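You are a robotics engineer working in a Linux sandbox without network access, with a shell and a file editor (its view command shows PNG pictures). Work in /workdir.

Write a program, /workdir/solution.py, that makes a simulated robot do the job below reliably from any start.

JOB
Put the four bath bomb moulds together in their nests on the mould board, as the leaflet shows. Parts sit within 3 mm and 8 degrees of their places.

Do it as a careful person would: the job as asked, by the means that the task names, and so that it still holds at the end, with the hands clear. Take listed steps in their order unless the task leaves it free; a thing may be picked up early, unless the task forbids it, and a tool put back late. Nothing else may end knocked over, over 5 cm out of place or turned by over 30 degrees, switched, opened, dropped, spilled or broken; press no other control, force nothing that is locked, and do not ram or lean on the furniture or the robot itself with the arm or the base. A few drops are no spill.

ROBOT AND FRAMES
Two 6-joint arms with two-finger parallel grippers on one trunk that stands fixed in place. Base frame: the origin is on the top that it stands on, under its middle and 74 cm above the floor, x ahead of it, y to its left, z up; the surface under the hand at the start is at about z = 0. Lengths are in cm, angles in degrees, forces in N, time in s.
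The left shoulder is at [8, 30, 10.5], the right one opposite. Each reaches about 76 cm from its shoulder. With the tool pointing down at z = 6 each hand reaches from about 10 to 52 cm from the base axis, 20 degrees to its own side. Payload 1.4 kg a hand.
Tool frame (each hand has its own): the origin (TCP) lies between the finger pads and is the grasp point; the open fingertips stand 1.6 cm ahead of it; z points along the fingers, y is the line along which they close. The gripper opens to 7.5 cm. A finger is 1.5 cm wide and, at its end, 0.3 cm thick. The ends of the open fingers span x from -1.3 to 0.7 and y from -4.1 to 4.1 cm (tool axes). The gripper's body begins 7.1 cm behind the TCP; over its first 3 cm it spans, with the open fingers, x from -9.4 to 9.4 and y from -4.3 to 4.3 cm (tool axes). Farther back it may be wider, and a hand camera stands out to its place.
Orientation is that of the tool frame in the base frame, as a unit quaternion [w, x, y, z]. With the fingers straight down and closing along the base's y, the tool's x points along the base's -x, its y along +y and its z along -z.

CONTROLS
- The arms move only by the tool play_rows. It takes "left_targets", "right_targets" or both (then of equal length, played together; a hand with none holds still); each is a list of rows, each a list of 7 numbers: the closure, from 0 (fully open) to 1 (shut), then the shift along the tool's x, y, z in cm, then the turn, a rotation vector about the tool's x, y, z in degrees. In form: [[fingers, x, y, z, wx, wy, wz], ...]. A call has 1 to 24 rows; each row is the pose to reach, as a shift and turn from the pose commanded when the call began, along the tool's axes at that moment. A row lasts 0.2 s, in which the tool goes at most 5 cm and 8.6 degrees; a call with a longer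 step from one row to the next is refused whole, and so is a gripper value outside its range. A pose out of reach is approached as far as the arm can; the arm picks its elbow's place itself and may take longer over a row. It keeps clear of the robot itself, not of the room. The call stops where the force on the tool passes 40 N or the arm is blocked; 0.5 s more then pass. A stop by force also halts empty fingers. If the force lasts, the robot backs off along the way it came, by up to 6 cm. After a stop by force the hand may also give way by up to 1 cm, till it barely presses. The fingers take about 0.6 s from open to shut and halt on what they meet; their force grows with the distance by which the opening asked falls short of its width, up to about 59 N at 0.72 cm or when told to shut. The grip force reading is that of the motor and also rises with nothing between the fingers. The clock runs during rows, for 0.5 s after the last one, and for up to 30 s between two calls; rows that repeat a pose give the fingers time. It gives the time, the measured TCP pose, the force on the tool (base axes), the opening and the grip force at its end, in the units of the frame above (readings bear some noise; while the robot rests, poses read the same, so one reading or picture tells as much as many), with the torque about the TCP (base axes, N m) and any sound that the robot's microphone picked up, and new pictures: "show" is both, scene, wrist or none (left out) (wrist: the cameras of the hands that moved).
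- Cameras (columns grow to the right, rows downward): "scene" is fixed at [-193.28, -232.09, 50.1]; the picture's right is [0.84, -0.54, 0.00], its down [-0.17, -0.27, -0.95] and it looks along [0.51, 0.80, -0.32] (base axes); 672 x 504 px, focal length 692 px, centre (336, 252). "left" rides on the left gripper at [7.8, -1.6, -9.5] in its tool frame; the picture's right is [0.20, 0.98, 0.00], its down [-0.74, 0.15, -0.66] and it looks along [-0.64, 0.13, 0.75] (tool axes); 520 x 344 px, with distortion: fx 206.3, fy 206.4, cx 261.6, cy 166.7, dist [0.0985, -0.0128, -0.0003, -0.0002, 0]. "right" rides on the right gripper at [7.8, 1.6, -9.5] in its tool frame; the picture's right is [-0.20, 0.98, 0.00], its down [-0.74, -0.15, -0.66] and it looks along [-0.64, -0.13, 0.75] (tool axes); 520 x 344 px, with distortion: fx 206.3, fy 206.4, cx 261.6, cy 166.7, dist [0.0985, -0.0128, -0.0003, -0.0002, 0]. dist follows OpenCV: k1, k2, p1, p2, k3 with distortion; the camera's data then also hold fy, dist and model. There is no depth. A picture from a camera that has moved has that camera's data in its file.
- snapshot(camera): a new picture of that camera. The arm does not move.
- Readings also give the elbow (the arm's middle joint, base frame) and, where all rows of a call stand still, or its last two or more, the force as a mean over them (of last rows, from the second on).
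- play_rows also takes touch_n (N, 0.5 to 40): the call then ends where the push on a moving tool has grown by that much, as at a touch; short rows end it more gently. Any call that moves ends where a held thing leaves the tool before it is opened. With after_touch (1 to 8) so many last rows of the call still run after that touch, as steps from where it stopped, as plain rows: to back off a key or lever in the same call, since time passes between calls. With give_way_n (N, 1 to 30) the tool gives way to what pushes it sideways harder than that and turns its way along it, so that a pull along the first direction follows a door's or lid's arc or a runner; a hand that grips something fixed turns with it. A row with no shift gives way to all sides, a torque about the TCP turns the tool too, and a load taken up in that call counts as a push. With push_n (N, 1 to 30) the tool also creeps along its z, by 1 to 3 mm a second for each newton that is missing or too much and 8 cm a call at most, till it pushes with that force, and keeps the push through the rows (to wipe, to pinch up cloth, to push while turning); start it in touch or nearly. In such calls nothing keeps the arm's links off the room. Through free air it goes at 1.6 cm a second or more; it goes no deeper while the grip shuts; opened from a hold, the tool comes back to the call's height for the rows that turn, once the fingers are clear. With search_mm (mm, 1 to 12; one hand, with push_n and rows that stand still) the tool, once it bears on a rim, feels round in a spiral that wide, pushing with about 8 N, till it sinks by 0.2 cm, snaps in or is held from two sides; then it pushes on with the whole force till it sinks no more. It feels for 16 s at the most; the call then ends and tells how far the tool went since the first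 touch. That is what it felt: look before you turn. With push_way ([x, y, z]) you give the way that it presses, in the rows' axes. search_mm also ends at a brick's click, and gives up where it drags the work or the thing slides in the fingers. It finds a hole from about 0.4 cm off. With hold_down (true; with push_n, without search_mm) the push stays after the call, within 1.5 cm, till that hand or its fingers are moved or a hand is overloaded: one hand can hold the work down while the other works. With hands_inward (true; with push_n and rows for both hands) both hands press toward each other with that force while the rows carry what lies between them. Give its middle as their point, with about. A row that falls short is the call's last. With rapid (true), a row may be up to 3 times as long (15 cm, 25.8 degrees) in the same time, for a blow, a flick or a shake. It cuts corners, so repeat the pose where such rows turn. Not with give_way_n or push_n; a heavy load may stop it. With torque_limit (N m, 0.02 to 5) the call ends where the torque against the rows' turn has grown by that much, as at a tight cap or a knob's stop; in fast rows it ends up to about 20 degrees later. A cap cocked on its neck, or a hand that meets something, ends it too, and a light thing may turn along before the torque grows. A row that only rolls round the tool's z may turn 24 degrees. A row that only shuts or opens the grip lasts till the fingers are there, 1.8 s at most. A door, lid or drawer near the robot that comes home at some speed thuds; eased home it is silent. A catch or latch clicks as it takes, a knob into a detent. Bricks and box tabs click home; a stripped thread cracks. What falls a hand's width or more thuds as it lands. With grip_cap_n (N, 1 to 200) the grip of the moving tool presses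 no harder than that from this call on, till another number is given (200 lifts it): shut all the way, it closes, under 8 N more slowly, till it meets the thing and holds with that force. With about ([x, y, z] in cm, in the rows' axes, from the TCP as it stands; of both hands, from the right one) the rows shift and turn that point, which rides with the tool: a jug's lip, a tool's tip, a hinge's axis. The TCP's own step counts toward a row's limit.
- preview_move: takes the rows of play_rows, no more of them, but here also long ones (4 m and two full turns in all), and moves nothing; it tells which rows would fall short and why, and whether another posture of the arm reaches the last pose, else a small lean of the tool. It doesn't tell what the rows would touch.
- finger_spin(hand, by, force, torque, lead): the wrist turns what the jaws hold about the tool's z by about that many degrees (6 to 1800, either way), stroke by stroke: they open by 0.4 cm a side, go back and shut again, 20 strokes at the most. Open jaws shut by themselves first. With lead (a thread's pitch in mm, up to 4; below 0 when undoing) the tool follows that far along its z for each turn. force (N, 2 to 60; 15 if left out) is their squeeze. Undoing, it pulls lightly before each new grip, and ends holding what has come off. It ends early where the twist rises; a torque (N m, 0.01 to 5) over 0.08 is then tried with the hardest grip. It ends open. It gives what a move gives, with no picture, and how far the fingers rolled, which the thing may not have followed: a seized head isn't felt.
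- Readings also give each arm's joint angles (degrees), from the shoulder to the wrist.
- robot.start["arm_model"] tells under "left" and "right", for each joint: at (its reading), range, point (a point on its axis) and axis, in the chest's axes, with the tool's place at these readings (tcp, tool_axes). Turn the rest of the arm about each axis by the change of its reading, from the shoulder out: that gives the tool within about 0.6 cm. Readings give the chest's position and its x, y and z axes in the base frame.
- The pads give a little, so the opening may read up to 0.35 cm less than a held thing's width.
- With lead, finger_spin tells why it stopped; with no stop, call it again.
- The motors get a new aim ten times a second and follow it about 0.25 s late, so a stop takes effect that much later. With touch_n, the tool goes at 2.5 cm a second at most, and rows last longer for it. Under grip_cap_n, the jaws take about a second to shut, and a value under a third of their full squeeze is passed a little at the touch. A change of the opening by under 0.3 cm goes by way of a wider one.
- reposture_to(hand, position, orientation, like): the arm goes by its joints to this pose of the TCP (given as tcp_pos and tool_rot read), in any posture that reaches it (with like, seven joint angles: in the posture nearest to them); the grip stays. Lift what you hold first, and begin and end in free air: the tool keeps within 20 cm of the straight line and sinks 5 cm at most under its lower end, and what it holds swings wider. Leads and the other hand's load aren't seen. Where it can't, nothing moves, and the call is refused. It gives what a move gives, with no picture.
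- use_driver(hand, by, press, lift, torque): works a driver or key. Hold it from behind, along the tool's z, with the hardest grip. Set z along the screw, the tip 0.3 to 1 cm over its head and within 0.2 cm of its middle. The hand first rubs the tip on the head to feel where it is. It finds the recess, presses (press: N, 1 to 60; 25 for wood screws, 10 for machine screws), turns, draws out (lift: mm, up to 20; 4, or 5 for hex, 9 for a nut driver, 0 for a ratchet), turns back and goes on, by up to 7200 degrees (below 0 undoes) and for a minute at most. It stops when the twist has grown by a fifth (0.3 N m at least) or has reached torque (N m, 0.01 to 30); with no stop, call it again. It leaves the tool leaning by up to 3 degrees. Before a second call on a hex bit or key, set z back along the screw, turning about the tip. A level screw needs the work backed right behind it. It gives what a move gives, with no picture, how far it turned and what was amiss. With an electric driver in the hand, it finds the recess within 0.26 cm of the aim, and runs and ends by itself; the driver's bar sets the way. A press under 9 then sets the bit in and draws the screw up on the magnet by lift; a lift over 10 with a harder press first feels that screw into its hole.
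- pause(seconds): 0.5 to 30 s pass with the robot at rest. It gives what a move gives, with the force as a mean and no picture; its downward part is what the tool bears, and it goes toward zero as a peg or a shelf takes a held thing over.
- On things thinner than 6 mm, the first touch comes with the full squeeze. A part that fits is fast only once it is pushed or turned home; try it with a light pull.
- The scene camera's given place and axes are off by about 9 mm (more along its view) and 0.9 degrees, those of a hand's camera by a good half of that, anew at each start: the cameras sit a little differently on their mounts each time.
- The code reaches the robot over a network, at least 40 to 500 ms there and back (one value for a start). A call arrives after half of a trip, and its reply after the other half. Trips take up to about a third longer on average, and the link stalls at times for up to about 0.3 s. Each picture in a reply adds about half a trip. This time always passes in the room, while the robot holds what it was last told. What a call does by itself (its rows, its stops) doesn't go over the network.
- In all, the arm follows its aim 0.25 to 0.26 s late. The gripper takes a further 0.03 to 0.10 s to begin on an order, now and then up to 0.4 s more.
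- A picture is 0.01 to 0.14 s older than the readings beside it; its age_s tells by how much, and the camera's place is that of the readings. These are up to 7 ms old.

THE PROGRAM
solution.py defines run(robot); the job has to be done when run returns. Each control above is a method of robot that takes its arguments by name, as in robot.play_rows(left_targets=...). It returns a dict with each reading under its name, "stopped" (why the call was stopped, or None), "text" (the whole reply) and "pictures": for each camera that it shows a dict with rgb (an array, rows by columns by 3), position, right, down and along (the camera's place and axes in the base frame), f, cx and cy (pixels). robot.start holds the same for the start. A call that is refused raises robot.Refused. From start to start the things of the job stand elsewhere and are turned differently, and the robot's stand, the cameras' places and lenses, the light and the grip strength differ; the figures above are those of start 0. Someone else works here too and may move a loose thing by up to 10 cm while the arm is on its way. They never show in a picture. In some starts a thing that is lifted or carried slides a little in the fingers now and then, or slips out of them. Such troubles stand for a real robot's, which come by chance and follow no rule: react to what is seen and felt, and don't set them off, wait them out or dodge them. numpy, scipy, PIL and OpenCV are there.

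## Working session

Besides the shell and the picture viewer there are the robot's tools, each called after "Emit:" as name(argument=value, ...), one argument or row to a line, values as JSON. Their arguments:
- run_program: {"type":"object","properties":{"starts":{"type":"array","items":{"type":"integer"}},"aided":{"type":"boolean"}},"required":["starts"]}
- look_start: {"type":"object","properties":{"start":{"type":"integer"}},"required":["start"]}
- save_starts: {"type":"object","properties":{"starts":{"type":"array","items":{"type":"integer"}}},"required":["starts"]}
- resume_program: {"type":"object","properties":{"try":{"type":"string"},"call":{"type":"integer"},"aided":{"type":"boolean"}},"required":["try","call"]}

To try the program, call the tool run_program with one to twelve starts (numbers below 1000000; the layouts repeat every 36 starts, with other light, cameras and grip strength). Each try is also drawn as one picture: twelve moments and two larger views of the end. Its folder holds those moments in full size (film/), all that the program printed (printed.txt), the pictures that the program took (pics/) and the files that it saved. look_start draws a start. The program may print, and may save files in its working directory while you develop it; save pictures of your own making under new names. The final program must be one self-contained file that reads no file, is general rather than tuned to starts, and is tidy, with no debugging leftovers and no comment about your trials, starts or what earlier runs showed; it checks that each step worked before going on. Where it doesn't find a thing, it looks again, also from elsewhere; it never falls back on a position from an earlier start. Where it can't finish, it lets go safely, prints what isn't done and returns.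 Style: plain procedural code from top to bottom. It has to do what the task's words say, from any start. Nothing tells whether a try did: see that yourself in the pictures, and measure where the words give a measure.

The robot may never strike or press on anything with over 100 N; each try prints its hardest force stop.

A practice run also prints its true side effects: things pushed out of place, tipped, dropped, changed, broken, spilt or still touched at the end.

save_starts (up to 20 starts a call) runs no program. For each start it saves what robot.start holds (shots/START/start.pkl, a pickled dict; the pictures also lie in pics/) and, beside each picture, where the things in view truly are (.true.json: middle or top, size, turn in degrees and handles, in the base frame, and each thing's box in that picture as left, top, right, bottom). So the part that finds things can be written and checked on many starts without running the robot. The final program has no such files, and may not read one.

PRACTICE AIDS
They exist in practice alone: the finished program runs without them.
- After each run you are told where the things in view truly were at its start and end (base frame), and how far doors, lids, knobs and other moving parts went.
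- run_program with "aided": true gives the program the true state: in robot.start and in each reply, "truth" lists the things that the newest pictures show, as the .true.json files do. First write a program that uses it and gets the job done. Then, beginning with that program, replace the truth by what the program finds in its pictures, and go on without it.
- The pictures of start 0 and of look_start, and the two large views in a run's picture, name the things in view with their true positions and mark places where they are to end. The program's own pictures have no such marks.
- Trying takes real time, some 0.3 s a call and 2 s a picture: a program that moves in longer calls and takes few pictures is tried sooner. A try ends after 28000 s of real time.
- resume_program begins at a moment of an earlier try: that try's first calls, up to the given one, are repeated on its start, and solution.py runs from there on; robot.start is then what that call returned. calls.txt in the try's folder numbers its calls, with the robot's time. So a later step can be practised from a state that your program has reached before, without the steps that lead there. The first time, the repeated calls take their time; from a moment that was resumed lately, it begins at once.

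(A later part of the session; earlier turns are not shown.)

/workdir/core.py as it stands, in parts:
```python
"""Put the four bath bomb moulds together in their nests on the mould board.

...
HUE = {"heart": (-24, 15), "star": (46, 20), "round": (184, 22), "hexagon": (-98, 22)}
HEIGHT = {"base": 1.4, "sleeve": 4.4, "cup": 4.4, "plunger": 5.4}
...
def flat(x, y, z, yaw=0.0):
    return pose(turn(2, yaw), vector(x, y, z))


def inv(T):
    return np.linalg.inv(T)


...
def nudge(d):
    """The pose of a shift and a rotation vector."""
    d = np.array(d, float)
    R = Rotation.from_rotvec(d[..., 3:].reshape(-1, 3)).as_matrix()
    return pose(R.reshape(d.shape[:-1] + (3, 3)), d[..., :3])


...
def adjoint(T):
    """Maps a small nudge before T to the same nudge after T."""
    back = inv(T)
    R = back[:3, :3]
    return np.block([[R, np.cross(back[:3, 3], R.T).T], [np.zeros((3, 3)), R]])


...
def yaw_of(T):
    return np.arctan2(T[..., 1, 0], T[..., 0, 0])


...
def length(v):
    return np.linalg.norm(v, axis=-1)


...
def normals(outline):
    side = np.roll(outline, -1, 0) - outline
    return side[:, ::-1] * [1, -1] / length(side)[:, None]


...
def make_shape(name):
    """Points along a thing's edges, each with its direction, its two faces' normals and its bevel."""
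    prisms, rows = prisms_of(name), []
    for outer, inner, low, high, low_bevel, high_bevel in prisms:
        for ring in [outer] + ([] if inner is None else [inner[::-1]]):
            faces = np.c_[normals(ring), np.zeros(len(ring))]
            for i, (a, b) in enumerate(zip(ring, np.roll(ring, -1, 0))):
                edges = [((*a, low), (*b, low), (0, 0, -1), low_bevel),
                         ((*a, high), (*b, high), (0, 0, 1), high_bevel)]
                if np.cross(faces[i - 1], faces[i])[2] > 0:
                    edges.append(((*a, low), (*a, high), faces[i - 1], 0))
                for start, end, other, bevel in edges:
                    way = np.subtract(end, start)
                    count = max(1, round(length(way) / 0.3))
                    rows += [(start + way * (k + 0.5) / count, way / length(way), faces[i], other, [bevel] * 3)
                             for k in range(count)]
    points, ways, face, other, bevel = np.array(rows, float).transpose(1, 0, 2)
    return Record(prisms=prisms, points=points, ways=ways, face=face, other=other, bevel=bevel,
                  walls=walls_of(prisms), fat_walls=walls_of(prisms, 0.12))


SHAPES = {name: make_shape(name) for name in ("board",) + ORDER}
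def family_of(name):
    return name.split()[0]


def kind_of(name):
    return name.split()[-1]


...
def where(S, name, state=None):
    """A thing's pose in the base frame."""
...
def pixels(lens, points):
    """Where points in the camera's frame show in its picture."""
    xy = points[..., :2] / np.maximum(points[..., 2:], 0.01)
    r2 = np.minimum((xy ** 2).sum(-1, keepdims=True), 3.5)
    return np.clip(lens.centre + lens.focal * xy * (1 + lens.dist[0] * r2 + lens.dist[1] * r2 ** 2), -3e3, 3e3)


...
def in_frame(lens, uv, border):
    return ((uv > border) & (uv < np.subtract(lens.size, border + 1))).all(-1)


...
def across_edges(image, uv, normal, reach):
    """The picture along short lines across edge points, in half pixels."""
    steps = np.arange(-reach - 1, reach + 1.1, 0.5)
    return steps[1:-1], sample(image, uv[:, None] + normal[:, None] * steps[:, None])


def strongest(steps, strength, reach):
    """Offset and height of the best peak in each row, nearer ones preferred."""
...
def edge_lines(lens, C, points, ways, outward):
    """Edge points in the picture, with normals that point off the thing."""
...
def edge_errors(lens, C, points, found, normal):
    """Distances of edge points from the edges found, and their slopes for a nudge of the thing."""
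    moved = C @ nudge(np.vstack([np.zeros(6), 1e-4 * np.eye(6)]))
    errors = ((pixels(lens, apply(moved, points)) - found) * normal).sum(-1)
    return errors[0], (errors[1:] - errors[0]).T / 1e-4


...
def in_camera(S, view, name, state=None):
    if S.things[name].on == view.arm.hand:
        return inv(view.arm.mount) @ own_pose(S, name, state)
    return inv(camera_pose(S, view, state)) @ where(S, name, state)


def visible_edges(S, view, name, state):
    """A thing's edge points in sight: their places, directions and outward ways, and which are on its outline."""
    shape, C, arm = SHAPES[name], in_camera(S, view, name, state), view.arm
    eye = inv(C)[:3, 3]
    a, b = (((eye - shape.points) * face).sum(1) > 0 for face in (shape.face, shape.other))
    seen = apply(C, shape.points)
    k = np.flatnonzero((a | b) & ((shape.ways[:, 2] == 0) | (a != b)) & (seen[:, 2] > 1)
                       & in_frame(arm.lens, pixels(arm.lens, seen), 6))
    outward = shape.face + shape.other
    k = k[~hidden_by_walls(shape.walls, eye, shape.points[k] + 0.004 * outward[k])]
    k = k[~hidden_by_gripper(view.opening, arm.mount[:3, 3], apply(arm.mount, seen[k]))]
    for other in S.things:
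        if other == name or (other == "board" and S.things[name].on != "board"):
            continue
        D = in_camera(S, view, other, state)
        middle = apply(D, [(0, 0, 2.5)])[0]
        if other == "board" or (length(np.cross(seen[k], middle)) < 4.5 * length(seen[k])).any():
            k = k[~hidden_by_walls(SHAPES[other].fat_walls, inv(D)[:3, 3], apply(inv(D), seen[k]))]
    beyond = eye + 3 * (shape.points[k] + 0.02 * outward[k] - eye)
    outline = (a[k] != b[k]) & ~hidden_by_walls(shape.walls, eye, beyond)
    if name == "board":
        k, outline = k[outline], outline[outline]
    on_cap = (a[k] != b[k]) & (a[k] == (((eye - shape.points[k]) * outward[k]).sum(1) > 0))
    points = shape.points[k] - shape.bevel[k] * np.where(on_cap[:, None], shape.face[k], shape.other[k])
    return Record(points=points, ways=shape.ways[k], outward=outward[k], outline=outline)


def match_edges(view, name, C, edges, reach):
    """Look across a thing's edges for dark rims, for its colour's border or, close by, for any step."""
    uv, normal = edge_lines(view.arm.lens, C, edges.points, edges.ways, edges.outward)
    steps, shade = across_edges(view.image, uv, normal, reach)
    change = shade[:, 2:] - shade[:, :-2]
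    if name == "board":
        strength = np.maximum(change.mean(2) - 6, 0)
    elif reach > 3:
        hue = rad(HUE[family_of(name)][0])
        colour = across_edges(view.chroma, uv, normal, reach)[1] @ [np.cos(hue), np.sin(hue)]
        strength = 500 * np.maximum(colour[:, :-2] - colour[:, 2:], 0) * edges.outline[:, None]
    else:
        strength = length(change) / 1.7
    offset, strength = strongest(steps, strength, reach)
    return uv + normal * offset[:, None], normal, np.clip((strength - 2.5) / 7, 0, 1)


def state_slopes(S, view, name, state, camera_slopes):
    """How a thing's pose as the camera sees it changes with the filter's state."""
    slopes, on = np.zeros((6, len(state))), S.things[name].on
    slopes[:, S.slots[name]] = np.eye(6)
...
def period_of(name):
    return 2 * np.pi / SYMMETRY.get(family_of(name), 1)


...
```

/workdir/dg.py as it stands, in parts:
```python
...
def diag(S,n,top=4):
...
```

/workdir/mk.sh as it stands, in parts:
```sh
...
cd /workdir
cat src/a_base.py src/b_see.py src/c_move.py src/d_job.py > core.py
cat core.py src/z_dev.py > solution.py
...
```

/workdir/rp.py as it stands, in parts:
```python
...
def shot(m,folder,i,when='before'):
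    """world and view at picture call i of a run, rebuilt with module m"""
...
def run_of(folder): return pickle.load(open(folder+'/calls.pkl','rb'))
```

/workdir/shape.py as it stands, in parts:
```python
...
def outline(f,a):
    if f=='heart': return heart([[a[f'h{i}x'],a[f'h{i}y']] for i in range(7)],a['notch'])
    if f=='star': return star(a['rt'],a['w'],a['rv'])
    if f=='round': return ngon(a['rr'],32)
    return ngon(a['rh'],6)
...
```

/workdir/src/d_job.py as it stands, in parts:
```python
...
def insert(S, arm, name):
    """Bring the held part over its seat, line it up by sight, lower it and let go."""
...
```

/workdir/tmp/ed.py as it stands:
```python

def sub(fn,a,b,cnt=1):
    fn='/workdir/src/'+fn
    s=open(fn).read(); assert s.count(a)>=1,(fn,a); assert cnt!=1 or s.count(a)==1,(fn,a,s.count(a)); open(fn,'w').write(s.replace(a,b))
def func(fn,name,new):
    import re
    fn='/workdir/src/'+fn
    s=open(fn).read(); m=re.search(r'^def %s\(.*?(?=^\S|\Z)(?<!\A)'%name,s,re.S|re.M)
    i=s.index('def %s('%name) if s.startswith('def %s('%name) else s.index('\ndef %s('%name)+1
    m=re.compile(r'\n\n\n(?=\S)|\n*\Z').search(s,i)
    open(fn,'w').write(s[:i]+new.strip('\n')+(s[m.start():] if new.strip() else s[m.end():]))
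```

```bash
cd /workdir && export OMP_NUM_THREADS=1 OPENBLAS_NUM_THREADS=1 && cat > tmp/p5.py <<'E'
from ed import *
A,B,C,D='a_base.py','b_see.py','c_move.py','d_job.py'
func(B,'match_edges','''
def match_edges(view, name, C, edges, reach):
    """Look across a thing's edges for dark rims, for its colour's border or, close by, for any step."""
    uv, normal = edge_lines(view.arm.lens, C, edges.points, edges.ways, edges.outward)
    steps, shade = across_edges(view.image, uv, normal, reach)
    change = shade[:, 2:] - shade[:, :-2]
    if name == "board":
        strength = np.maximum(change.mean(2) - 6, 0)
    else:
        hue = rad(HUE[family_of(name)][0])
        colour = across_edges(view.chroma, uv, normal, reach + 1)[1] @ [np.cos(hue), np.sin(hue)]
        if reach > 3:
            strength = 500 * np.maximum(colour[:, 2:-4] - colour[:, 4:-2], 0) * edges.outline[:, None]
        else:
            border = np.clip((colour[:, :-6] - colour[:, 6:]) / (0.4 * abs(colour[:, :-6]) + 0.02), 0.3, 1)
            strength = length(change) / 1.7 * np.where(edges.outline[:, None], border, 1)
            strength *= ~edges.hollow[:, None] | (change.sum(2) < 0)
    offset, strength = strongest(steps, strength, reach)
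    return uv + normal * offset[:, None], normal, np.clip((strength - 2.5) / 7, 0, 1)
''')
sub(A,'''                    rows += [(start + way * (k + 0.5) / count, way / length(way), faces[i], other, [bevel] * 3)
                             for k in range(count)]
    points, ways, face, other, bevel = np.array(rows, float).transpose(1, 0, 2)
    return Record(prisms=prisms, points=points, ways=ways, face=face, other=other, bevel=bevel,
''','''                    rows += [(start + way * (k + 0.5) / count, way / length(way), faces[i], other,
                              (bevel, inner is not None, ring is not outer)) for k in range(count)]
    points, ways, face, other, notes = np.array(rows, float).transpose(1, 0, 2)
    return Record(prisms=prisms, points=points, ways=ways, face=face, other=other, bevel=notes[:, :1],
                  thin=notes[:, 1] > 0, hollow=notes[:, 2] > 0,
''')
sub(B,'''    k = np.flatnonzero((a | b) & ((shape.ways[:, 2] == 0) | (a != b)) & (seen[:, 2] > 1)
                       & in_frame(arm.lens, pixels(arm.lens, seen), 6))
''','''    crease = a & b & (shape.ways[:, 2] == 0) & (shape.hollow | ~shape.thin)
    k = np.flatnonzero(((a != b) | crease) & (seen[:, 2] > 1) & in_frame(arm.lens, pixels(arm.lens, seen), 6))
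''')
sub(B,"outward=outward[k], outline=outline)","outward=outward[k], outline=outline,\n                  hollow=shape.hollow[k] & ~outline)")
E
cd tmp && python3 p5.py && cd .. && ./mk.sh
cat > cal4.py <<'E'
# shape calibration against the true poses
import sys,pickle,types,numpy as np,rp,collections
np.set_printoptions(precision=2,suppress=True,linewidth=200,sign=' ')
src=open('core.py').read().replace("return Record(points=points, ways=shape.ways[k]","return Record(k=k, on_cap=on_cap, sil=a[k] != b[k], points=points, ways=shape.ways[k]")
m=types.ModuleType('m');exec(src,m.__dict__)
key=lambda n:'mould board' if n=='board' else n.replace(' ',' mould ')
def true_pose(t,n,E):
    T=m.flat(*t['centre'][:2],0,m.rad(t['yaw']));T[2,3]=t['centre'][2]-m.HEIGHT[m.kind_of(n)]/2 if n!='board' else 0
    if 'star' in n: T=T@m.flat(0,-.15,0)
    p=m.period_of(n);d=m.yaw_of(E)-m.yaw_of(T)
    return T@m.flat(0,0,0,d if 'round' in n else np.round(d/p)*p)
def labels(n):
    L=[]
    for pi,(outer,inner,low,high,*_) in enumerate(m.SHAPES[n].prisms):
        for ri,ring in enumerate([outer]+([] if inner is None else [inner[::-1]])):
            f=np.c_[m.normals(ring),np.zeros(len(ring))]
            for i,(a,b) in enumerate(zip(ring,np.roll(ring,-1,0))):
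                E=[(m.length(b-a),0),(m.length(b-a),1)]+([(high-low,2)] if np.cross(f[i-1],f[i])[2]>0 else [])
                for l,lv in E: L+=[(pi,ri,lv)]*max(1,round(l/.3))
    return np.array(L)
LAB={n:labels(n) for n in m.SHAPES}
def load(folders,step=1):
    out=[]
    for f in folders:
        D=rp.run_of(f)
        for k in list(D['shots'])[::step]:
            S,v=rp.shot(m,f,k,'after')
            if 'board' not in S.things or not v.truth: continue
            out.append((f,k,S,v))
    return out
def setup(S,v):
    C={n:m.in_camera(S,v,n) for n in S.things};W={};good=[]
    for n in S.things:
        t=v.truth.get(key(n))
        if t and t.get('tilt',0)<2:
            W[n]=true_pose(t,n,m.where(S,n));e=m.visible_edges(S,v,n,S.state)
            if len(e.points)>40 and m.length(C[n][:3,3])<32:
                sp,no,su=m.match_edges(v,n,C[n],e,2);er=m.edge_errors(v.arm.lens,C[n],e.points,sp,no)[0]
                if np.mean((su>.2)&(abs(er)<1))>.5: good.append(n)
    return C,W,good
E
cat > tmp/c1.py <<'E'
import sys;sys.path.insert(0,'/workdir')
from cal4 import *
data=[]
for f,k,S,v in load(sys.argv[1:]):
    if (f.endswith('011_start20') and k>405): continue
    C,W,good=setup(S,v)
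    if len(good)<2 and 'board' not in good: continue
    E={n:m.visible_edges(S,v,n,S.state) for n in good};M={n:m.match_edges(v,n,C[n],E[n],2) for n in good}
    data.append(dict(f=f,k=k,C={n:C[n] for n in good},W=W,E=E,M=M,lens=types.SimpleNamespace(focal=v.arm.lens.focal,dist=v.arm.lens.dist,centre=v.arm.lens.centre),held=v.arm.held))
print(len(data));pickle.dump(data,open('tmp/cal.pkl','wb'))
E
cat > tmp/c2.py <<'E'
import sys;sys.path.insert(0,'/workdir')
from cal4 import *
data=pickle.load(open('tmp/cal.pkl','rb'));P={}
def pid(*k): return P.setdefault(k,len(P))
def basis(n,e):
    sh=m.SHAPES[n];L=LAB[n][e.k];kind=m.kind_of(n);kind='tube' if kind in('cup','sleeve') else kind;B=collections.defaultdict(lambda:np.zeros((len(L),3)))
    for i,(pi,ri,lv) in enumerate(L):
        f,o=sh.face[e.k[i]],sh.other[e.k[i]];pp=0 if n=='board' else pi
        off=f if lv<2 else (f+o)/(1+f@o)
        B[pid(kind,pp,'outer' if ri==0 else 'inner')][i]=off
        fam=list(m.NEST)[pi] if n=='board' else m.family_of(n)
        B[pid('~',fam,kind,pp)][i]=off*(1-2*ri)
        if lv<2:
            if pp>0 or lv==1: B[pid(kind,pp,('low','high')[lv])][i]=(0,0,1)
            B[pid(kind,pp,ri,('lowbev','highbev')[lv])][i]=-(f if e.on_cap[i] else o)
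        if n=='board':
            B[pid('nest',pi,'x')][i]=(1,0,0);B[pid('nest',pi,'y')][i]=(0,1,0)
    return dict(B)
for d in data:
    d['B']={n:basis(n,e) for n,e in d['E'].items()};ref='board' if 'board' in d['C'] else min(d['C'],key=lambda n:m.length(d['C'][n][:3,3]))
    d['cam']=d['C'][ref]@m.inv(d['W'][ref]);d['x']=np.zeros(6+6*len(d['C']))
bias={'board':pid('px','board'),'part':pid('px','part')};N=len(P);th=np.zeros(N)
sig=np.array([.5 if k[0]=='px' else .02 if k[0]=='~' else .03 if k[0]=='nest' else .08 for k in P])
for it in range(6):
    H=np.diag(sig**-2.);g=H@th;keep=[];res=collections.defaultdict(list)
    for d in data:
        nx=len(d['x']);A=np.zeros((nx+N,nx+N));b=np.zeros(nx+N);pr=np.full(nx,1e-4)
        for j,n in enumerate(d['C']):
            e=d['E'][n];sp,no,su=d['M'][n];pts=e.points+sum(th[p]*B for p,B in d['B'][n].items());s=slice(6+6*j,12+6*j)
            tl=1 if n==d['held'] else .05;pr[s]=np.r_[.03,.03,.03 if n==d['held'] else .01,m.rad([tl,tl,.3])]**-2.
            C=m.nudge(d['x'][:6])@d['cam']@d['W'][n]@m.nudge(d['x'][s]);er,J=m.edge_errors(d['lens'],C,pts,sp,no);F=np.zeros((len(er),nx+N))
            F[:,s]=J;F[:,:6]=J@m.adjoint(C)
            for p,B in d['B'][n].items(): F[:,nx+p]=J[:,:3].__mul__(B).sum(1)
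            bp=bias['board' if n=='board' else 'part'];F[:,nx+bp]=e.outline;er=er+th[bp]*e.outline
            w=su/(1+(er/(.5 if it>2 else 6/(it+1)**2))**2)/.6**2*min(1,100/(su.sum()+1));A+=F.T@(F*w[:,None]);b+=F.T@(w*er)
            for (pi,ri,lv),x,u,ol,sl in zip(LAB[n][e.k],er,su,e.outline,e.sil): res[(m.kind_of(n),0 if n=='board' else int(pi),int(ri),int(lv),'outl' if ol else 'sil' if sl else 'crease')].append((x,u))
        A[:nx,:nx]+=np.diag(pr);b[:nx]+=pr*d['x'];K=np.linalg.solve(A[:nx,:nx],np.c_[A[:nx,nx:],b[:nx]]);H+=(A[nx:,nx:]-A[nx:,:nx]@K[:,:-1])*.3;g+=(b[nx:]-A[nx:,:nx]@K[:,-1])*.3;keep.append(K)
    dt=-np.linalg.solve(H,g)*(it>0);th+=dt
    for d,K in zip(data,keep): d['x']-=K[:,-1]+K[:,:-1]@dt
sd=np.sqrt(np.diag(np.linalg.inv(H)))
print('; '.join('%s %.2f(%.2f)'%(' '.join(map(str,k)),th[i],sd[i]) for k,i in sorted(P.items(),key=str) if sd[i]<.8*sig[i]))
for k,v in sorted(res.items()):
    x,u=np.array(v).T
    if len(x)>150: print(k,len(x),'sure %.2f med %.2f good %.2f'%(np.mean(u>.2),np.median(x[u>.2]),np.mean((u>.2)&(abs(x)<.8))))
E
python3 tmp/c1.py runs/010_start0 runs/011_start9 runs/011_start20 && python3 tmp/c2.py
```

```text
99
base 0 high 0.08(0.03); base 0 outer 0.03(0.01); base 0 0 highbev 0.11(0.02); base 0 0 lowbev 0.08(0.02); board 0 high -0.04(0.02); board 0 inner 0.04(0.01); board 0 outer -0.03(0.01); board 0 0 highbev -0.02(0.02); board 0 0 lowbev -0.08(0.02); board 0 1 highbev 0.03(0.02); board 0 1 lowbev -0.10(0.02); nest 0 x 0.04(0.01); nest 0 y 0.02(0.01); nest 1 x -0.07(0.01); nest 1 y 0.04(0.01); nest 2 x 0.03(0.01); nest 2 y 0.13(0.01); nest 3 x -0.07(0.01); nest 3 y 0.14(0.01); plunger 0 high 0.15(0.05); plunger 0 outer 0.02(0.02); plunger 0 0 highbev -0.01(0.04); plunger 0 0 lowbev -0.10(0.04); plunger 1 low 0.15(0.05); plunger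 1 outer 0.03(0.02); plunger 1 0 lowbev 0.08(0.06); plunger 2 high 0.00(0.04); plunger 2 low -0.05(0.04); plunger 2 outer 0.04(0.02); plunger 2 0 highbev 0.03(0.04); plunger 2 0 lowbev -0.07(0.06); px board -0.26(0.05); px part -0.45(0.04); tube 0 high 0.02(0.02); tube 0 inner -0.00(0.02); tube 0 outer 0.04(0.02); tube 0 0 highbev 0.05(0.01); tube 0 0 lowbev -0.00(0.03); tube 0 1 highbev -0.07(0.01); ~ heart base 0 0.01(0.01); ~ heart board 0 -0.02(0.01); ~ hexagon board 0 0.01(0.01); ~ hexagon plunger 0 0.01(0.01); ~ hexagon plunger 2 -0.01(0.01); ~ round board 0 0.01(0.01); ~ round tube 0 -0.00(0.02); ~ star base 0 -0.00(0.01); ~ star board 0 -0.01(0.01); ~ star plunger 0 0.00(0.01); ~ star tube 0 0.00(0.02)
('base', 0, 0, 0, 'outl') 827 sure 0.95 med 0.13 good 0.87
('base', 0, 0, 1, 'crease') 1751 sure 0.95 med -0.06 good 0.88
('base', 0, 0, 1, 'outl') 2007 sure 0.99 med -0.08 good 0.79
('base', 0, 0, 2, 'outl') 1044 sure 0.98 med 0.09 good 0.77
('board', 0, 0, 0, 'outl') 5097 sure 1.00 med -0.02 good 0.95
('board', 0, 0, 1, 'outl') 5974 sure 1.00 med -0.01 good 0.99
('board', 0, 0, 2, 'outl') 1067 sure 0.95 med 0.10 good 0.87
('board', 0, 1, 0, 'outl') 3810 sure 0.97 med -0.01 good 0.96
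('board', 0, 1, 1, 'outl') 3832 sure 0.57 med -0.03 good 0.54
('plunger', 0, 0, 0, 'outl') 212 sure 0.92 med -0.05 good 0.80
('plunger', 0, 0, 1, 'crease') 208 sure 0.93 med 0.09 good 0.74
('plunger', 0, 0, 1, 'outl') 155 sure 0.94 med -0.12 good 0.83
('sleeve', 0, 0, 0, 'outl') 704 sure 0.76 med 0.03 good 0.65
('sleeve', 0, 0, 1, 'outl') 1314 sure 0.98 med 0.10 good 0.82
('sleeve', 0, 0, 1, 'sil') 448 sure 1.00 med -0.26 good 0.93
('sleeve', 0, 0, 2, 'outl') 1398 sure 1.00 med -0.03 good 0.92
('sleeve', 0, 0, 2, 'sil') 415 sure 0.98 med 0.10 good 0.97
('sleeve', 0, 1, 1, 'crease') 1692 sure 0.46 med 0.05 good 0.31
('sleeve', 0, 1, 1, 'sil') 1123 sure 0.90 med 0.05 good 0.87
('sleeve', 0, 1, 2, 'sil') 389 sure 0.67 med -1.56 good 0.04
```

```bash
cd /workdir; ls; wc -l src/*; cat mk.sh; cat src/a_base.py
```

```text
cal1.py
cal2.py
cal3.py
cal4.py
calf.py
cam.py
core.py
dg.py
e1.py
e2.py
e3.py
e4.py
e5.py
err1.py
geo.py
hue.py
kin.py
lay.py
leaf.py
mk.sh
mont.py
pics
rp.py
runs
shape.py
shots
solution.py
src
start0
t1.py
tab.py
tmp
v.py
  343 src/a_base.py
  561 src/b_see.py
  389 src/c_move.py
  420 src/d_job.py
  138 src/z_dev.py
 1851 total
#!/bin/bash
cd /workdir
cat src/a_base.py src/b_see.py src/c_move.py src/d_job.py > core.py
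cat core.py src/z_dev.py > solution.py
python3 -c "import solution"
"""Put the four bath bomb moulds together in their nests on the mould board.

The hand cameras find the board, the leaflet and the parts. One Kalman filter, fed by
fitting the known shapes to the picture edges, holds where they are and how each arm's
readings are off. Each part is lined up with its place by sight, lowered and checked.
Lengths are in cm, angles in radians, poses are 4 x 4 matrices.
"""
from itertools import product
from types import SimpleNamespace as Record

import cv2
import numpy as np
from numpy import radians as rad
from scipy.spatial import ConvexHull
from scipy.spatial.transform import Rotation

HANDS = ("left", "right")
ORDER = ("star base", "heart base", "star sleeve", "heart sleeve", "hexagon cup", "round cup",
         "hexagon plunger", "round plunger", "star plunger", "heart plunger")

# The moulds, as seen from above with the board upright as in the leaflet.
HEART_HALF = np.array([(0.177, -2.159), (2.181, 0.138), (2.396, 0.754), (2.297, 1.414),
                       (1.873, 1.923), (1.241, 2.159), (0.569, 2.026)])
NEST = {"heart": (-4.378, 4.18), "star": (4.38, 4.245),
        "round": (-4.385, -4.22), "hexagon": (4.384, -4.21)}
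SYMMETRY = {"heart": 1, "star": 5, "round": 12, "hexagon": 6}
HUE = {"heart": (-24, 15), "star": (46, 20), "round": (184, 22), "hexagon": (-98, 22)}
HEIGHT = {"base": 1.4, "sleeve": 4.4, "cup": 4.4, "plunger": 5.4}
BOARD_TOP, RIM_TOP, CUP_FLOOR, TRAY_FLOOR = 1.2, 1.7, 0.34, 0.4

# The coloured drawings on the leaflet: to the left of its middle, and up along its face.
LEAFLET_TILT = rad(30)
DRAWINGS = {
    "heart": [(1.5, 26.9), (-8.8, 26.9), (6.1, 22.9), (-4.2, 22.8), (16.4, 9.3), (4.1, 11.1), (-10.3, 9.9)],
    "star": [(5.7, 26.9), (-4.8, 26.9), (2.9, 22.0), (-7.5, 21.8), (13.1, 8.5), (-0.9, 9.8), (-15.4, 9.8)],
    "round": [(-19.2, 26.9), (-13.2, 21.0), (17.6, 6.6), (5.9, 7.6), (-10.3, 4.8)],
    "hexagon": [(-15.1, 26.9), (-16.6, 20.2), (14.3, 5.8), (1.0, 6.4), (-15.4, 4.8)]}

# The arm and the gripper. A finger's y is counted outward from its pad.
UPPER_ARM, FOREARM, FOREARM_BEND, WRIST = 26.4, np.hypot(24.5, 6.0), np.arctan2(6.0, 24.5), 7.41
TOOL_OFFSET = np.array([4.4, 0.0, 16.63])
DOWN = np.diag([-1.0, 1.0, -1.0])
JOINT_LOW, JOINT_HIGH = rad([-135, -80, 20, -88, -88, -118]), rad([135, 118, 172, 88, 88, 118])
JOINT_PLAY = rad([0.08, 0.1, 0.1, 0.2, 0.2, 0.2])
FULL_OPENING, GRIP_FORCE = 7.5, 30
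LEANS = (-35, -28, -20, -10, 0, 7, 14, 21, 28, 35, 42)
FINGER_EDGES = (([(0.666, 0.416, 0.935), (0.62, 0.787, -1.065), (0.68, 2.162, -4.565)], 1),
                ([(-1.036, 0.031, 0.935), (-2.833, 0.119, -1.065), (-4.924, 0.269, -3.365)], -1))
FINGER_HULL = np.array([(0.8, -0.03, 1.8), (-0.6, -0.03, 1.8), (0.8, 0.45, 1.8), (-0.6, 0.45, 1.8),
                        (0.8, -0.03, -7), (0.8, 3.0, -5.5), (-5.3, -0.03, -3.3), (-9.6, -0.03, -6),
                        (-9.6, 3.0, -6)])
FINGER_POINTS = np.array([(0.66, 0.3, 1.6), (-0.45, 0.3, 1.6), (0.65, 0.6, 0), (-1.8, 0.4, 0.1),
                          (0.65, 1.2, -2), (-3.3, 0.6, -1.6), (0.68, 2.2, -4.5), (-4.9, 1.0, -3.4),
                          (-7.2, 1.8, -4.6), (0.68, 2.3, -6), (-4.4, 2.3, -5.4), (-9.4, 2.3, -5.6),
                          (-9.4, 0, -5.6), (-1.9, 2.3, -5.2), (-6.9, 2.3, -5.5), (-1.6, 1.5, -3)])
BODY_BALLS = np.array([(-7.4, 2.3, -8, 2.1), (-7.4, -2.3, -8, 2.1), (-1.3, 2.3, -8, 2.1),
                       (-1.3, -2.3, -8, 2.1), (-4.4, 0, -12, 3.2), (3, 0, -11, 1.5)])

# What the filter holds for an arm: joint offsets, sag, tool offset and a passing wobble.
WOBBLE = np.r_[[0.1] * 3, rad([0.3] * 3)]
ARM_SPREAD = np.r_[rad([2.5] * 6), rad([0.8] * 3), [0.2] * 3, rad([0.4] * 3), WOBBLE]


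class Trouble(Exception):
    """A step did not work out."""


class Lost(Trouble):
    """A thing is no longer where it was."""


# ---------------------------------------------------------------- poses

def turn(axis, angle):
    """Rotation matrices about a coordinate axis."""
    R = np.zeros(np.shape(angle) + (3, 3))
    i, j = (axis + 1) % 3, (axis + 2) % 3
    R[..., axis, axis] = 1
    R[..., i, i] = R[..., j, j] = np.cos(angle)
    R[..., j, i], R[..., i, j] = np.sin(angle), -np.sin(angle)
    return R


def vector(*parts):
    return np.stack(np.broadcast_arrays(*parts), -1)


def pose(R=np.eye(3), t=(0, 0, 0)):
    T = np.zeros(np.broadcast_shapes(np.shape(R)[:-2], np.shape(t)[:-1]) + (4, 4))
    T[..., :3, :3], T[..., :3, 3], T[..., 3, 3] = R, t, 1
    return T


def flat(x, y, z, yaw=0.0):
    return pose(turn(2, yaw), vector(x, y, z))


def inv(T):
    return np.linalg.inv(T)


def apply(T, points):
    return np.asarray(points) @ np.swapaxes(T[..., :3, :3], -1, -2) + T[..., None, :3, 3]


def nudge(d):
    """The pose of a shift and a rotation vector."""
    d = np.array(d, float)
    R = Rotation.from_rotvec(d[..., 3:].reshape(-1, 3)).as_matrix()
    return pose(R.reshape(d.shape[:-1] + (3, 3)), d[..., :3])


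def twist(T):
    """The shift and the rotation vector of a pose."""
    turned = Rotation.from_matrix(T[..., :3, :3].reshape(-1, 3, 3)).as_rotvec()
    return np.concatenate([T[..., :3, 3], turned.reshape(T.shape[:-2] + (3,))], -1)


def adjoint(T):
    """Maps a small nudge before T to the same nudge after T."""
    back = inv(T)
    R = back[:3, :3]
    return np.block([[R, np.cross(back[:3, 3], R.T).T], [np.zeros((3, 3)), R]])


def wrap(angle, period=2 * np.pi):
    return (angle + period / 2) % period - period / 2


def yaw_of(T):
    return np.arctan2(T[..., 1, 0], T[..., 0, 0])


def tilt_of(T):
    return np.arccos(np.clip(T[..., 2, 2], -1, 1))


def length(v):
    return np.linalg.norm(v, axis=-1)


# ---------------------------------------------------------------- shapes

def normals(outline):
    side = np.roll(outline, -1, 0) - outline
    return side[:, ::-1] * [1, -1] / length(side)[:, None]


def grow(outline, by):
    n = normals(outline)
    m = np.roll(n, 1, 0)
    return outline + by * (n + m) / (1 + (n * m).sum(1))[:, None]


def polygon(radius, corners):
    a = np.arange(corners) * 2 * np.pi / corners
    return radius * vector(np.cos(a), np.sin(a))


def outline_of(family):
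    if family == "heart":
        return np.vstack([HEART_HALF, [(0, 1.486)], HEART_HALF[::-1] * [-1, 1]])
    if family == "star":
        ray = np.array([(2.395, -0.256), (2.395, 0.256), (1.21, 0.879)])
        return np.vstack([ray @ turn(2, rad(90 + 72 * k))[:2, :2].T for k in range(5)])
    return polygon(2.349, 24) if family == "round" else polygon(2.499, 6)


def prisms_of(name):
    """A thing as prisms: outer outline, inner outline or None, bottom, top, and the bevels there."""
    if name == "board":
        return [(grow(outline_of(f), 0.83) + at, grow(outline_of(f), 0.5) + at, BOARD_TOP, RIM_TOP, 0.08, 0.08)
                for f, at in NEST.items()]
    family, kind = name.split()
    outline = outline_of(family)
    if kind == "base":
        return [(outline, None, 0, HEIGHT[kind], 0.1, 0.1)]
    if kind == "plunger":
        at = (0, 0.13 if family == "heart" else 0)
        return [(outline, None, 0, 1.5, 0.1, 0.1), (polygon(0.87, 16) + at, None, 1.5, 3.97, 0, 0),
                (polygon(1.22, 16) + at, None, 3.97, HEIGHT[kind], 0.1, 0.1)]
    tube = [(grow(outline, 0.36), grow(outline, 0.15), 0, HEIGHT[kind], 0.03, 0.03)]
    return tube + [(grow(outline, 0.16), None, 0, CUP_FLOOR, 0, 0)] * (kind == "cup")


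def walls_of(prisms, fat=0.0):
    walls = []
    for k, (outer, inner, low, high, *_) in enumerate(prisms):
        for ring in [grow(outer, fat)] + ([] if inner is None else [grow(inner, -fat)]):
            walls += [(*a, *b, low, high + fat, k) for a, b in zip(ring, np.roll(ring, -1, 0))]
    return np.array(walls)


def make_shape(name):
    """Points along a thing's edges, each with its direction, its two faces' normals and its bevel."""
    prisms, rows = prisms_of(name), []
    for outer, inner, low, high, low_bevel, high_bevel in prisms:
        for ring in [outer] + ([] if inner is None else [inner[::-1]]):
            faces = np.c_[normals(ring), np.zeros(len(ring))]
            for i, (a, b) in enumerate(zip(ring, np.roll(ring, -1, 0))):
                edges = [((*a, low), (*b, low), (0, 0, -1), low_bevel),
                         ((*a, high), (*b, high), (0, 0, 1), high_bevel)]
                if np.cross(faces[i - 1], faces[i])[2] > 0:
                    edges.append(((*a, low), (*a, high), faces[i - 1], 0))
                for start, end, other, bevel in edges:
                    way = np.subtract(end, start)
                    count = max(1, round(length(way) / 0.3))
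                    rows += [(start + way * (k + 0.5) / count, way / length(way), faces[i], other,
                              (bevel, inner is not None, ring is not outer)) for k in range(count)]
    points, ways, face, other, notes = np.array(rows, float).transpose(1, 0, 2)
    return Record(prisms=prisms, points=points, ways=ways, face=face, other=other, bevel=notes[:, :1],
                  thin=notes[:, 1] > 0, hollow=notes[:, 2] > 0,
                  walls=walls_of(prisms), fat_walls=walls_of(prisms, 0.12))


SHAPES = {name: make_shape(name) for name in ("board",) + ORDER}


def family_of(name):
    return name.split()[0]


def kind_of(name):
    return name.split()[-1]


def hidden_by_walls(walls, eye, points):
    """Which points have a solid made of these walls between them and the eye."""
    d = eye - points
    side = walls[:, 2:4] - walls[:, :2]
    ax, ay = walls[:, 0] - points[:, :1], walls[:, 1] - points[:, 1:2]
    den = d[:, :1] * side[:, 1] - d[:, 1:2] * side[:, 0] + 1e-12
    t, s = (ax * side[:, 1] - ay * side[:, 0]) / den, (ax * d[:, 1:2] - ay * d[:, :1]) / den
    z, meets, near = points[:, 2:] + t * d[:, 2:], (s >= 0) & (s < 1), 0.03 / length(d)
    hidden = (meets & (t > near[:, None]) & (t < 1) & (z > walls[:, 4]) & (z < walls[:, 5])).any(1)
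    for k in np.unique(walls[:, 6]):
        own = walls[:, 6] == k
        for level in walls[own][0, 4:6]:
            cap = (level - points[:, 2]) / (d[:, 2] + 1e-12)
            inside = (meets[:, own] & (t[:, own] > cap[:, None])).sum(1) % 2 == 1
            hidden |= (cap > near) & (cap < 1) & inside
    return hidden


def hidden_by_hull(corners, eye, points):
    """Which points have the convex hull of these corners between them and the eye."""
    planes = ConvexHull(corners).equations
    start = planes[:, :3] @ eye + planes[:, 3]
    rate = (points - eye) @ planes[:, :3].T + 1e-12
    t = -start / rate
    return np.where(rate < 0, t, 0).max(1) < np.where(rate > 0, t, 1).min(1)


def box_corners(low, high):
    return np.array(list(product(*zip(low, high))), float)


def on_fingers(points, opening):
    """Points given for one finger, on both fingers in the tool frame."""
    one = points + vector(0, np.divide(opening, 2), 0)[..., None, :]
    return np.concatenate([one, one * (1, -1, 1)], -2)


def hidden_by_gripper(opening, eye, points):
    hulls = np.split(on_fingers(FINGER_HULL, opening), 2) + [box_corners((-10, -5, -20), (1, 5, -5.6))]
    return np.any([hidden_by_hull(hull, eye, points) for hull in hulls], 0)


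def leaflet_boxes():
    """The leaflet's prop, its card and the press beside it, as convex corner sets in the leaflet's frame."""
    prop = [(x, y, z) for y in (-17, 17) for x, z in ((0, 0), (15.3, 26.5), (19.6, 26.5), (19.6, 0))]
    card = [(x + back, y, z) for y in (-21, 21) for x, z in ((0, 0), (15.3, 26.5)) for back in (0, 1.8)]
    return [np.array(prop), np.array(card), box_corners((-8.4, 43, 0), (13, 150, 8)),
            box_corners((-2, 41.5, 0), (10, 150, 29))]


# ---------------------------------------------------------------- the arms

def hand_pose(position, yaw, lean):
    """Fingers down and closing level, leaning forward, with the camera looking along yaw."""
    return pose(turn(2, yaw) @ turn(1, -np.asarray(lean)) @ DOWN, position)


def arm_points(arm, q):
    """Shoulder, elbow, wrist joint and roll centre, and the tool's pose, for joint angles."""
    swing, shoulder, elbow, wrist, side, roll = np.moveaxis(q, -1, 0)

    def along(pitch):
        return vector(np.sin(pitch) * np.cos(swing), np.sin(pitch) * np.sin(swing), np.cos(pitch))

    points = [arm.base + 2 * along(np.pi / 2)]
    for link, pitch in ((UPPER_ARM, shoulder), (FOREARM, shoulder + elbow - FOREARM_BEND),
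                        (WRIST, shoulder + elbow + wrist)):
        points.append(points[-1] + link * along(pitch))
    R = turn(2, swing) @ turn(1, pitch - np.pi) @ turn(0, side) @ turn(2, roll) @ DOWN
    return points, pose(R, points[-1] + R @ TOOL_OFFSET)


def forward(arm, q):
    return arm_points(arm, q)[1]


def inverse(arm, T):
    """Joint angles for tool poses. Out of reach, the elbow comes out beyond its limit."""
    R = T[..., :3, :3]
    centre = T[..., :3, 3] - R @ TOOL_OFFSET - arm.base
    swing = np.arctan2(centre[..., 1], centre[..., 0])
    M = turn(2, -swing) @ R @ DOWN
    pitch = np.arctan2(M[..., 0, 2], M[..., 2, 2]) + np.pi
    out = length(centre[..., :2]) - 2 - WRIST * np.sin(pitch)
    up = centre[..., 2] - WRIST * np.cos(pitch)
    bend = np.arccos(np.clip((out ** 2 + up ** 2 - UPPER_ARM ** 2 - FOREARM ** 2)
                             / (2 * UPPER_ARM * FOREARM), -1, 1))
    shoulder = np.arctan2(out, up) - np.arctan2(FOREARM * np.sin(bend), UPPER_ARM + FOREARM * np.cos(bend))
    elbow = bend + FOREARM_BEND
    return vector(swing, shoulder, elbow, pitch - shoulder - elbow,
                  -np.arcsin(np.clip(M[..., 1, 2], -1, 1)), np.arctan2(M[..., 1, 0], M[..., 1, 1]))


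def joint_error(arm, q, errors):
    """How far the joints stand from their readings: fixed offsets, and sag under the hand's weight."""
    points, T = arm_points(arm, q)
    weight = apply(T, [(-4, 0, -15)])[..., 0, :]
    outward = vector(np.cos(q[..., 0]), np.sin(q[..., 0]), 0)
    levers = vector(*[((weight - p) * outward).sum(-1) / 30 for p in points[:3]])
    sag = errors[..., 6:9] * levers
    return errors[..., :6] + vector(0, sag[..., 0], sag[..., 1], sag[..., 2], 0, 0)


def true_tool(arm, q, errors):
    """Where the tool truly is at these joint readings."""
    return forward(arm, q + joint_error(arm, q, errors)) @ nudge(errors[..., 9:15] + errors[..., 15:21])


def joints_for(S, arm, T):
    """The joint readings at which the tool truly is at T."""
    errors = S.state[arm.slot]
    q = inverse(arm, T @ inv(nudge(errors[9:15] + errors[15:21])))
    return q - joint_error(arm, q - errors[:6], errors)


def tool_now(S, arm):
    return true_tool(arm, arm.q, S.state[arm.slot])
```

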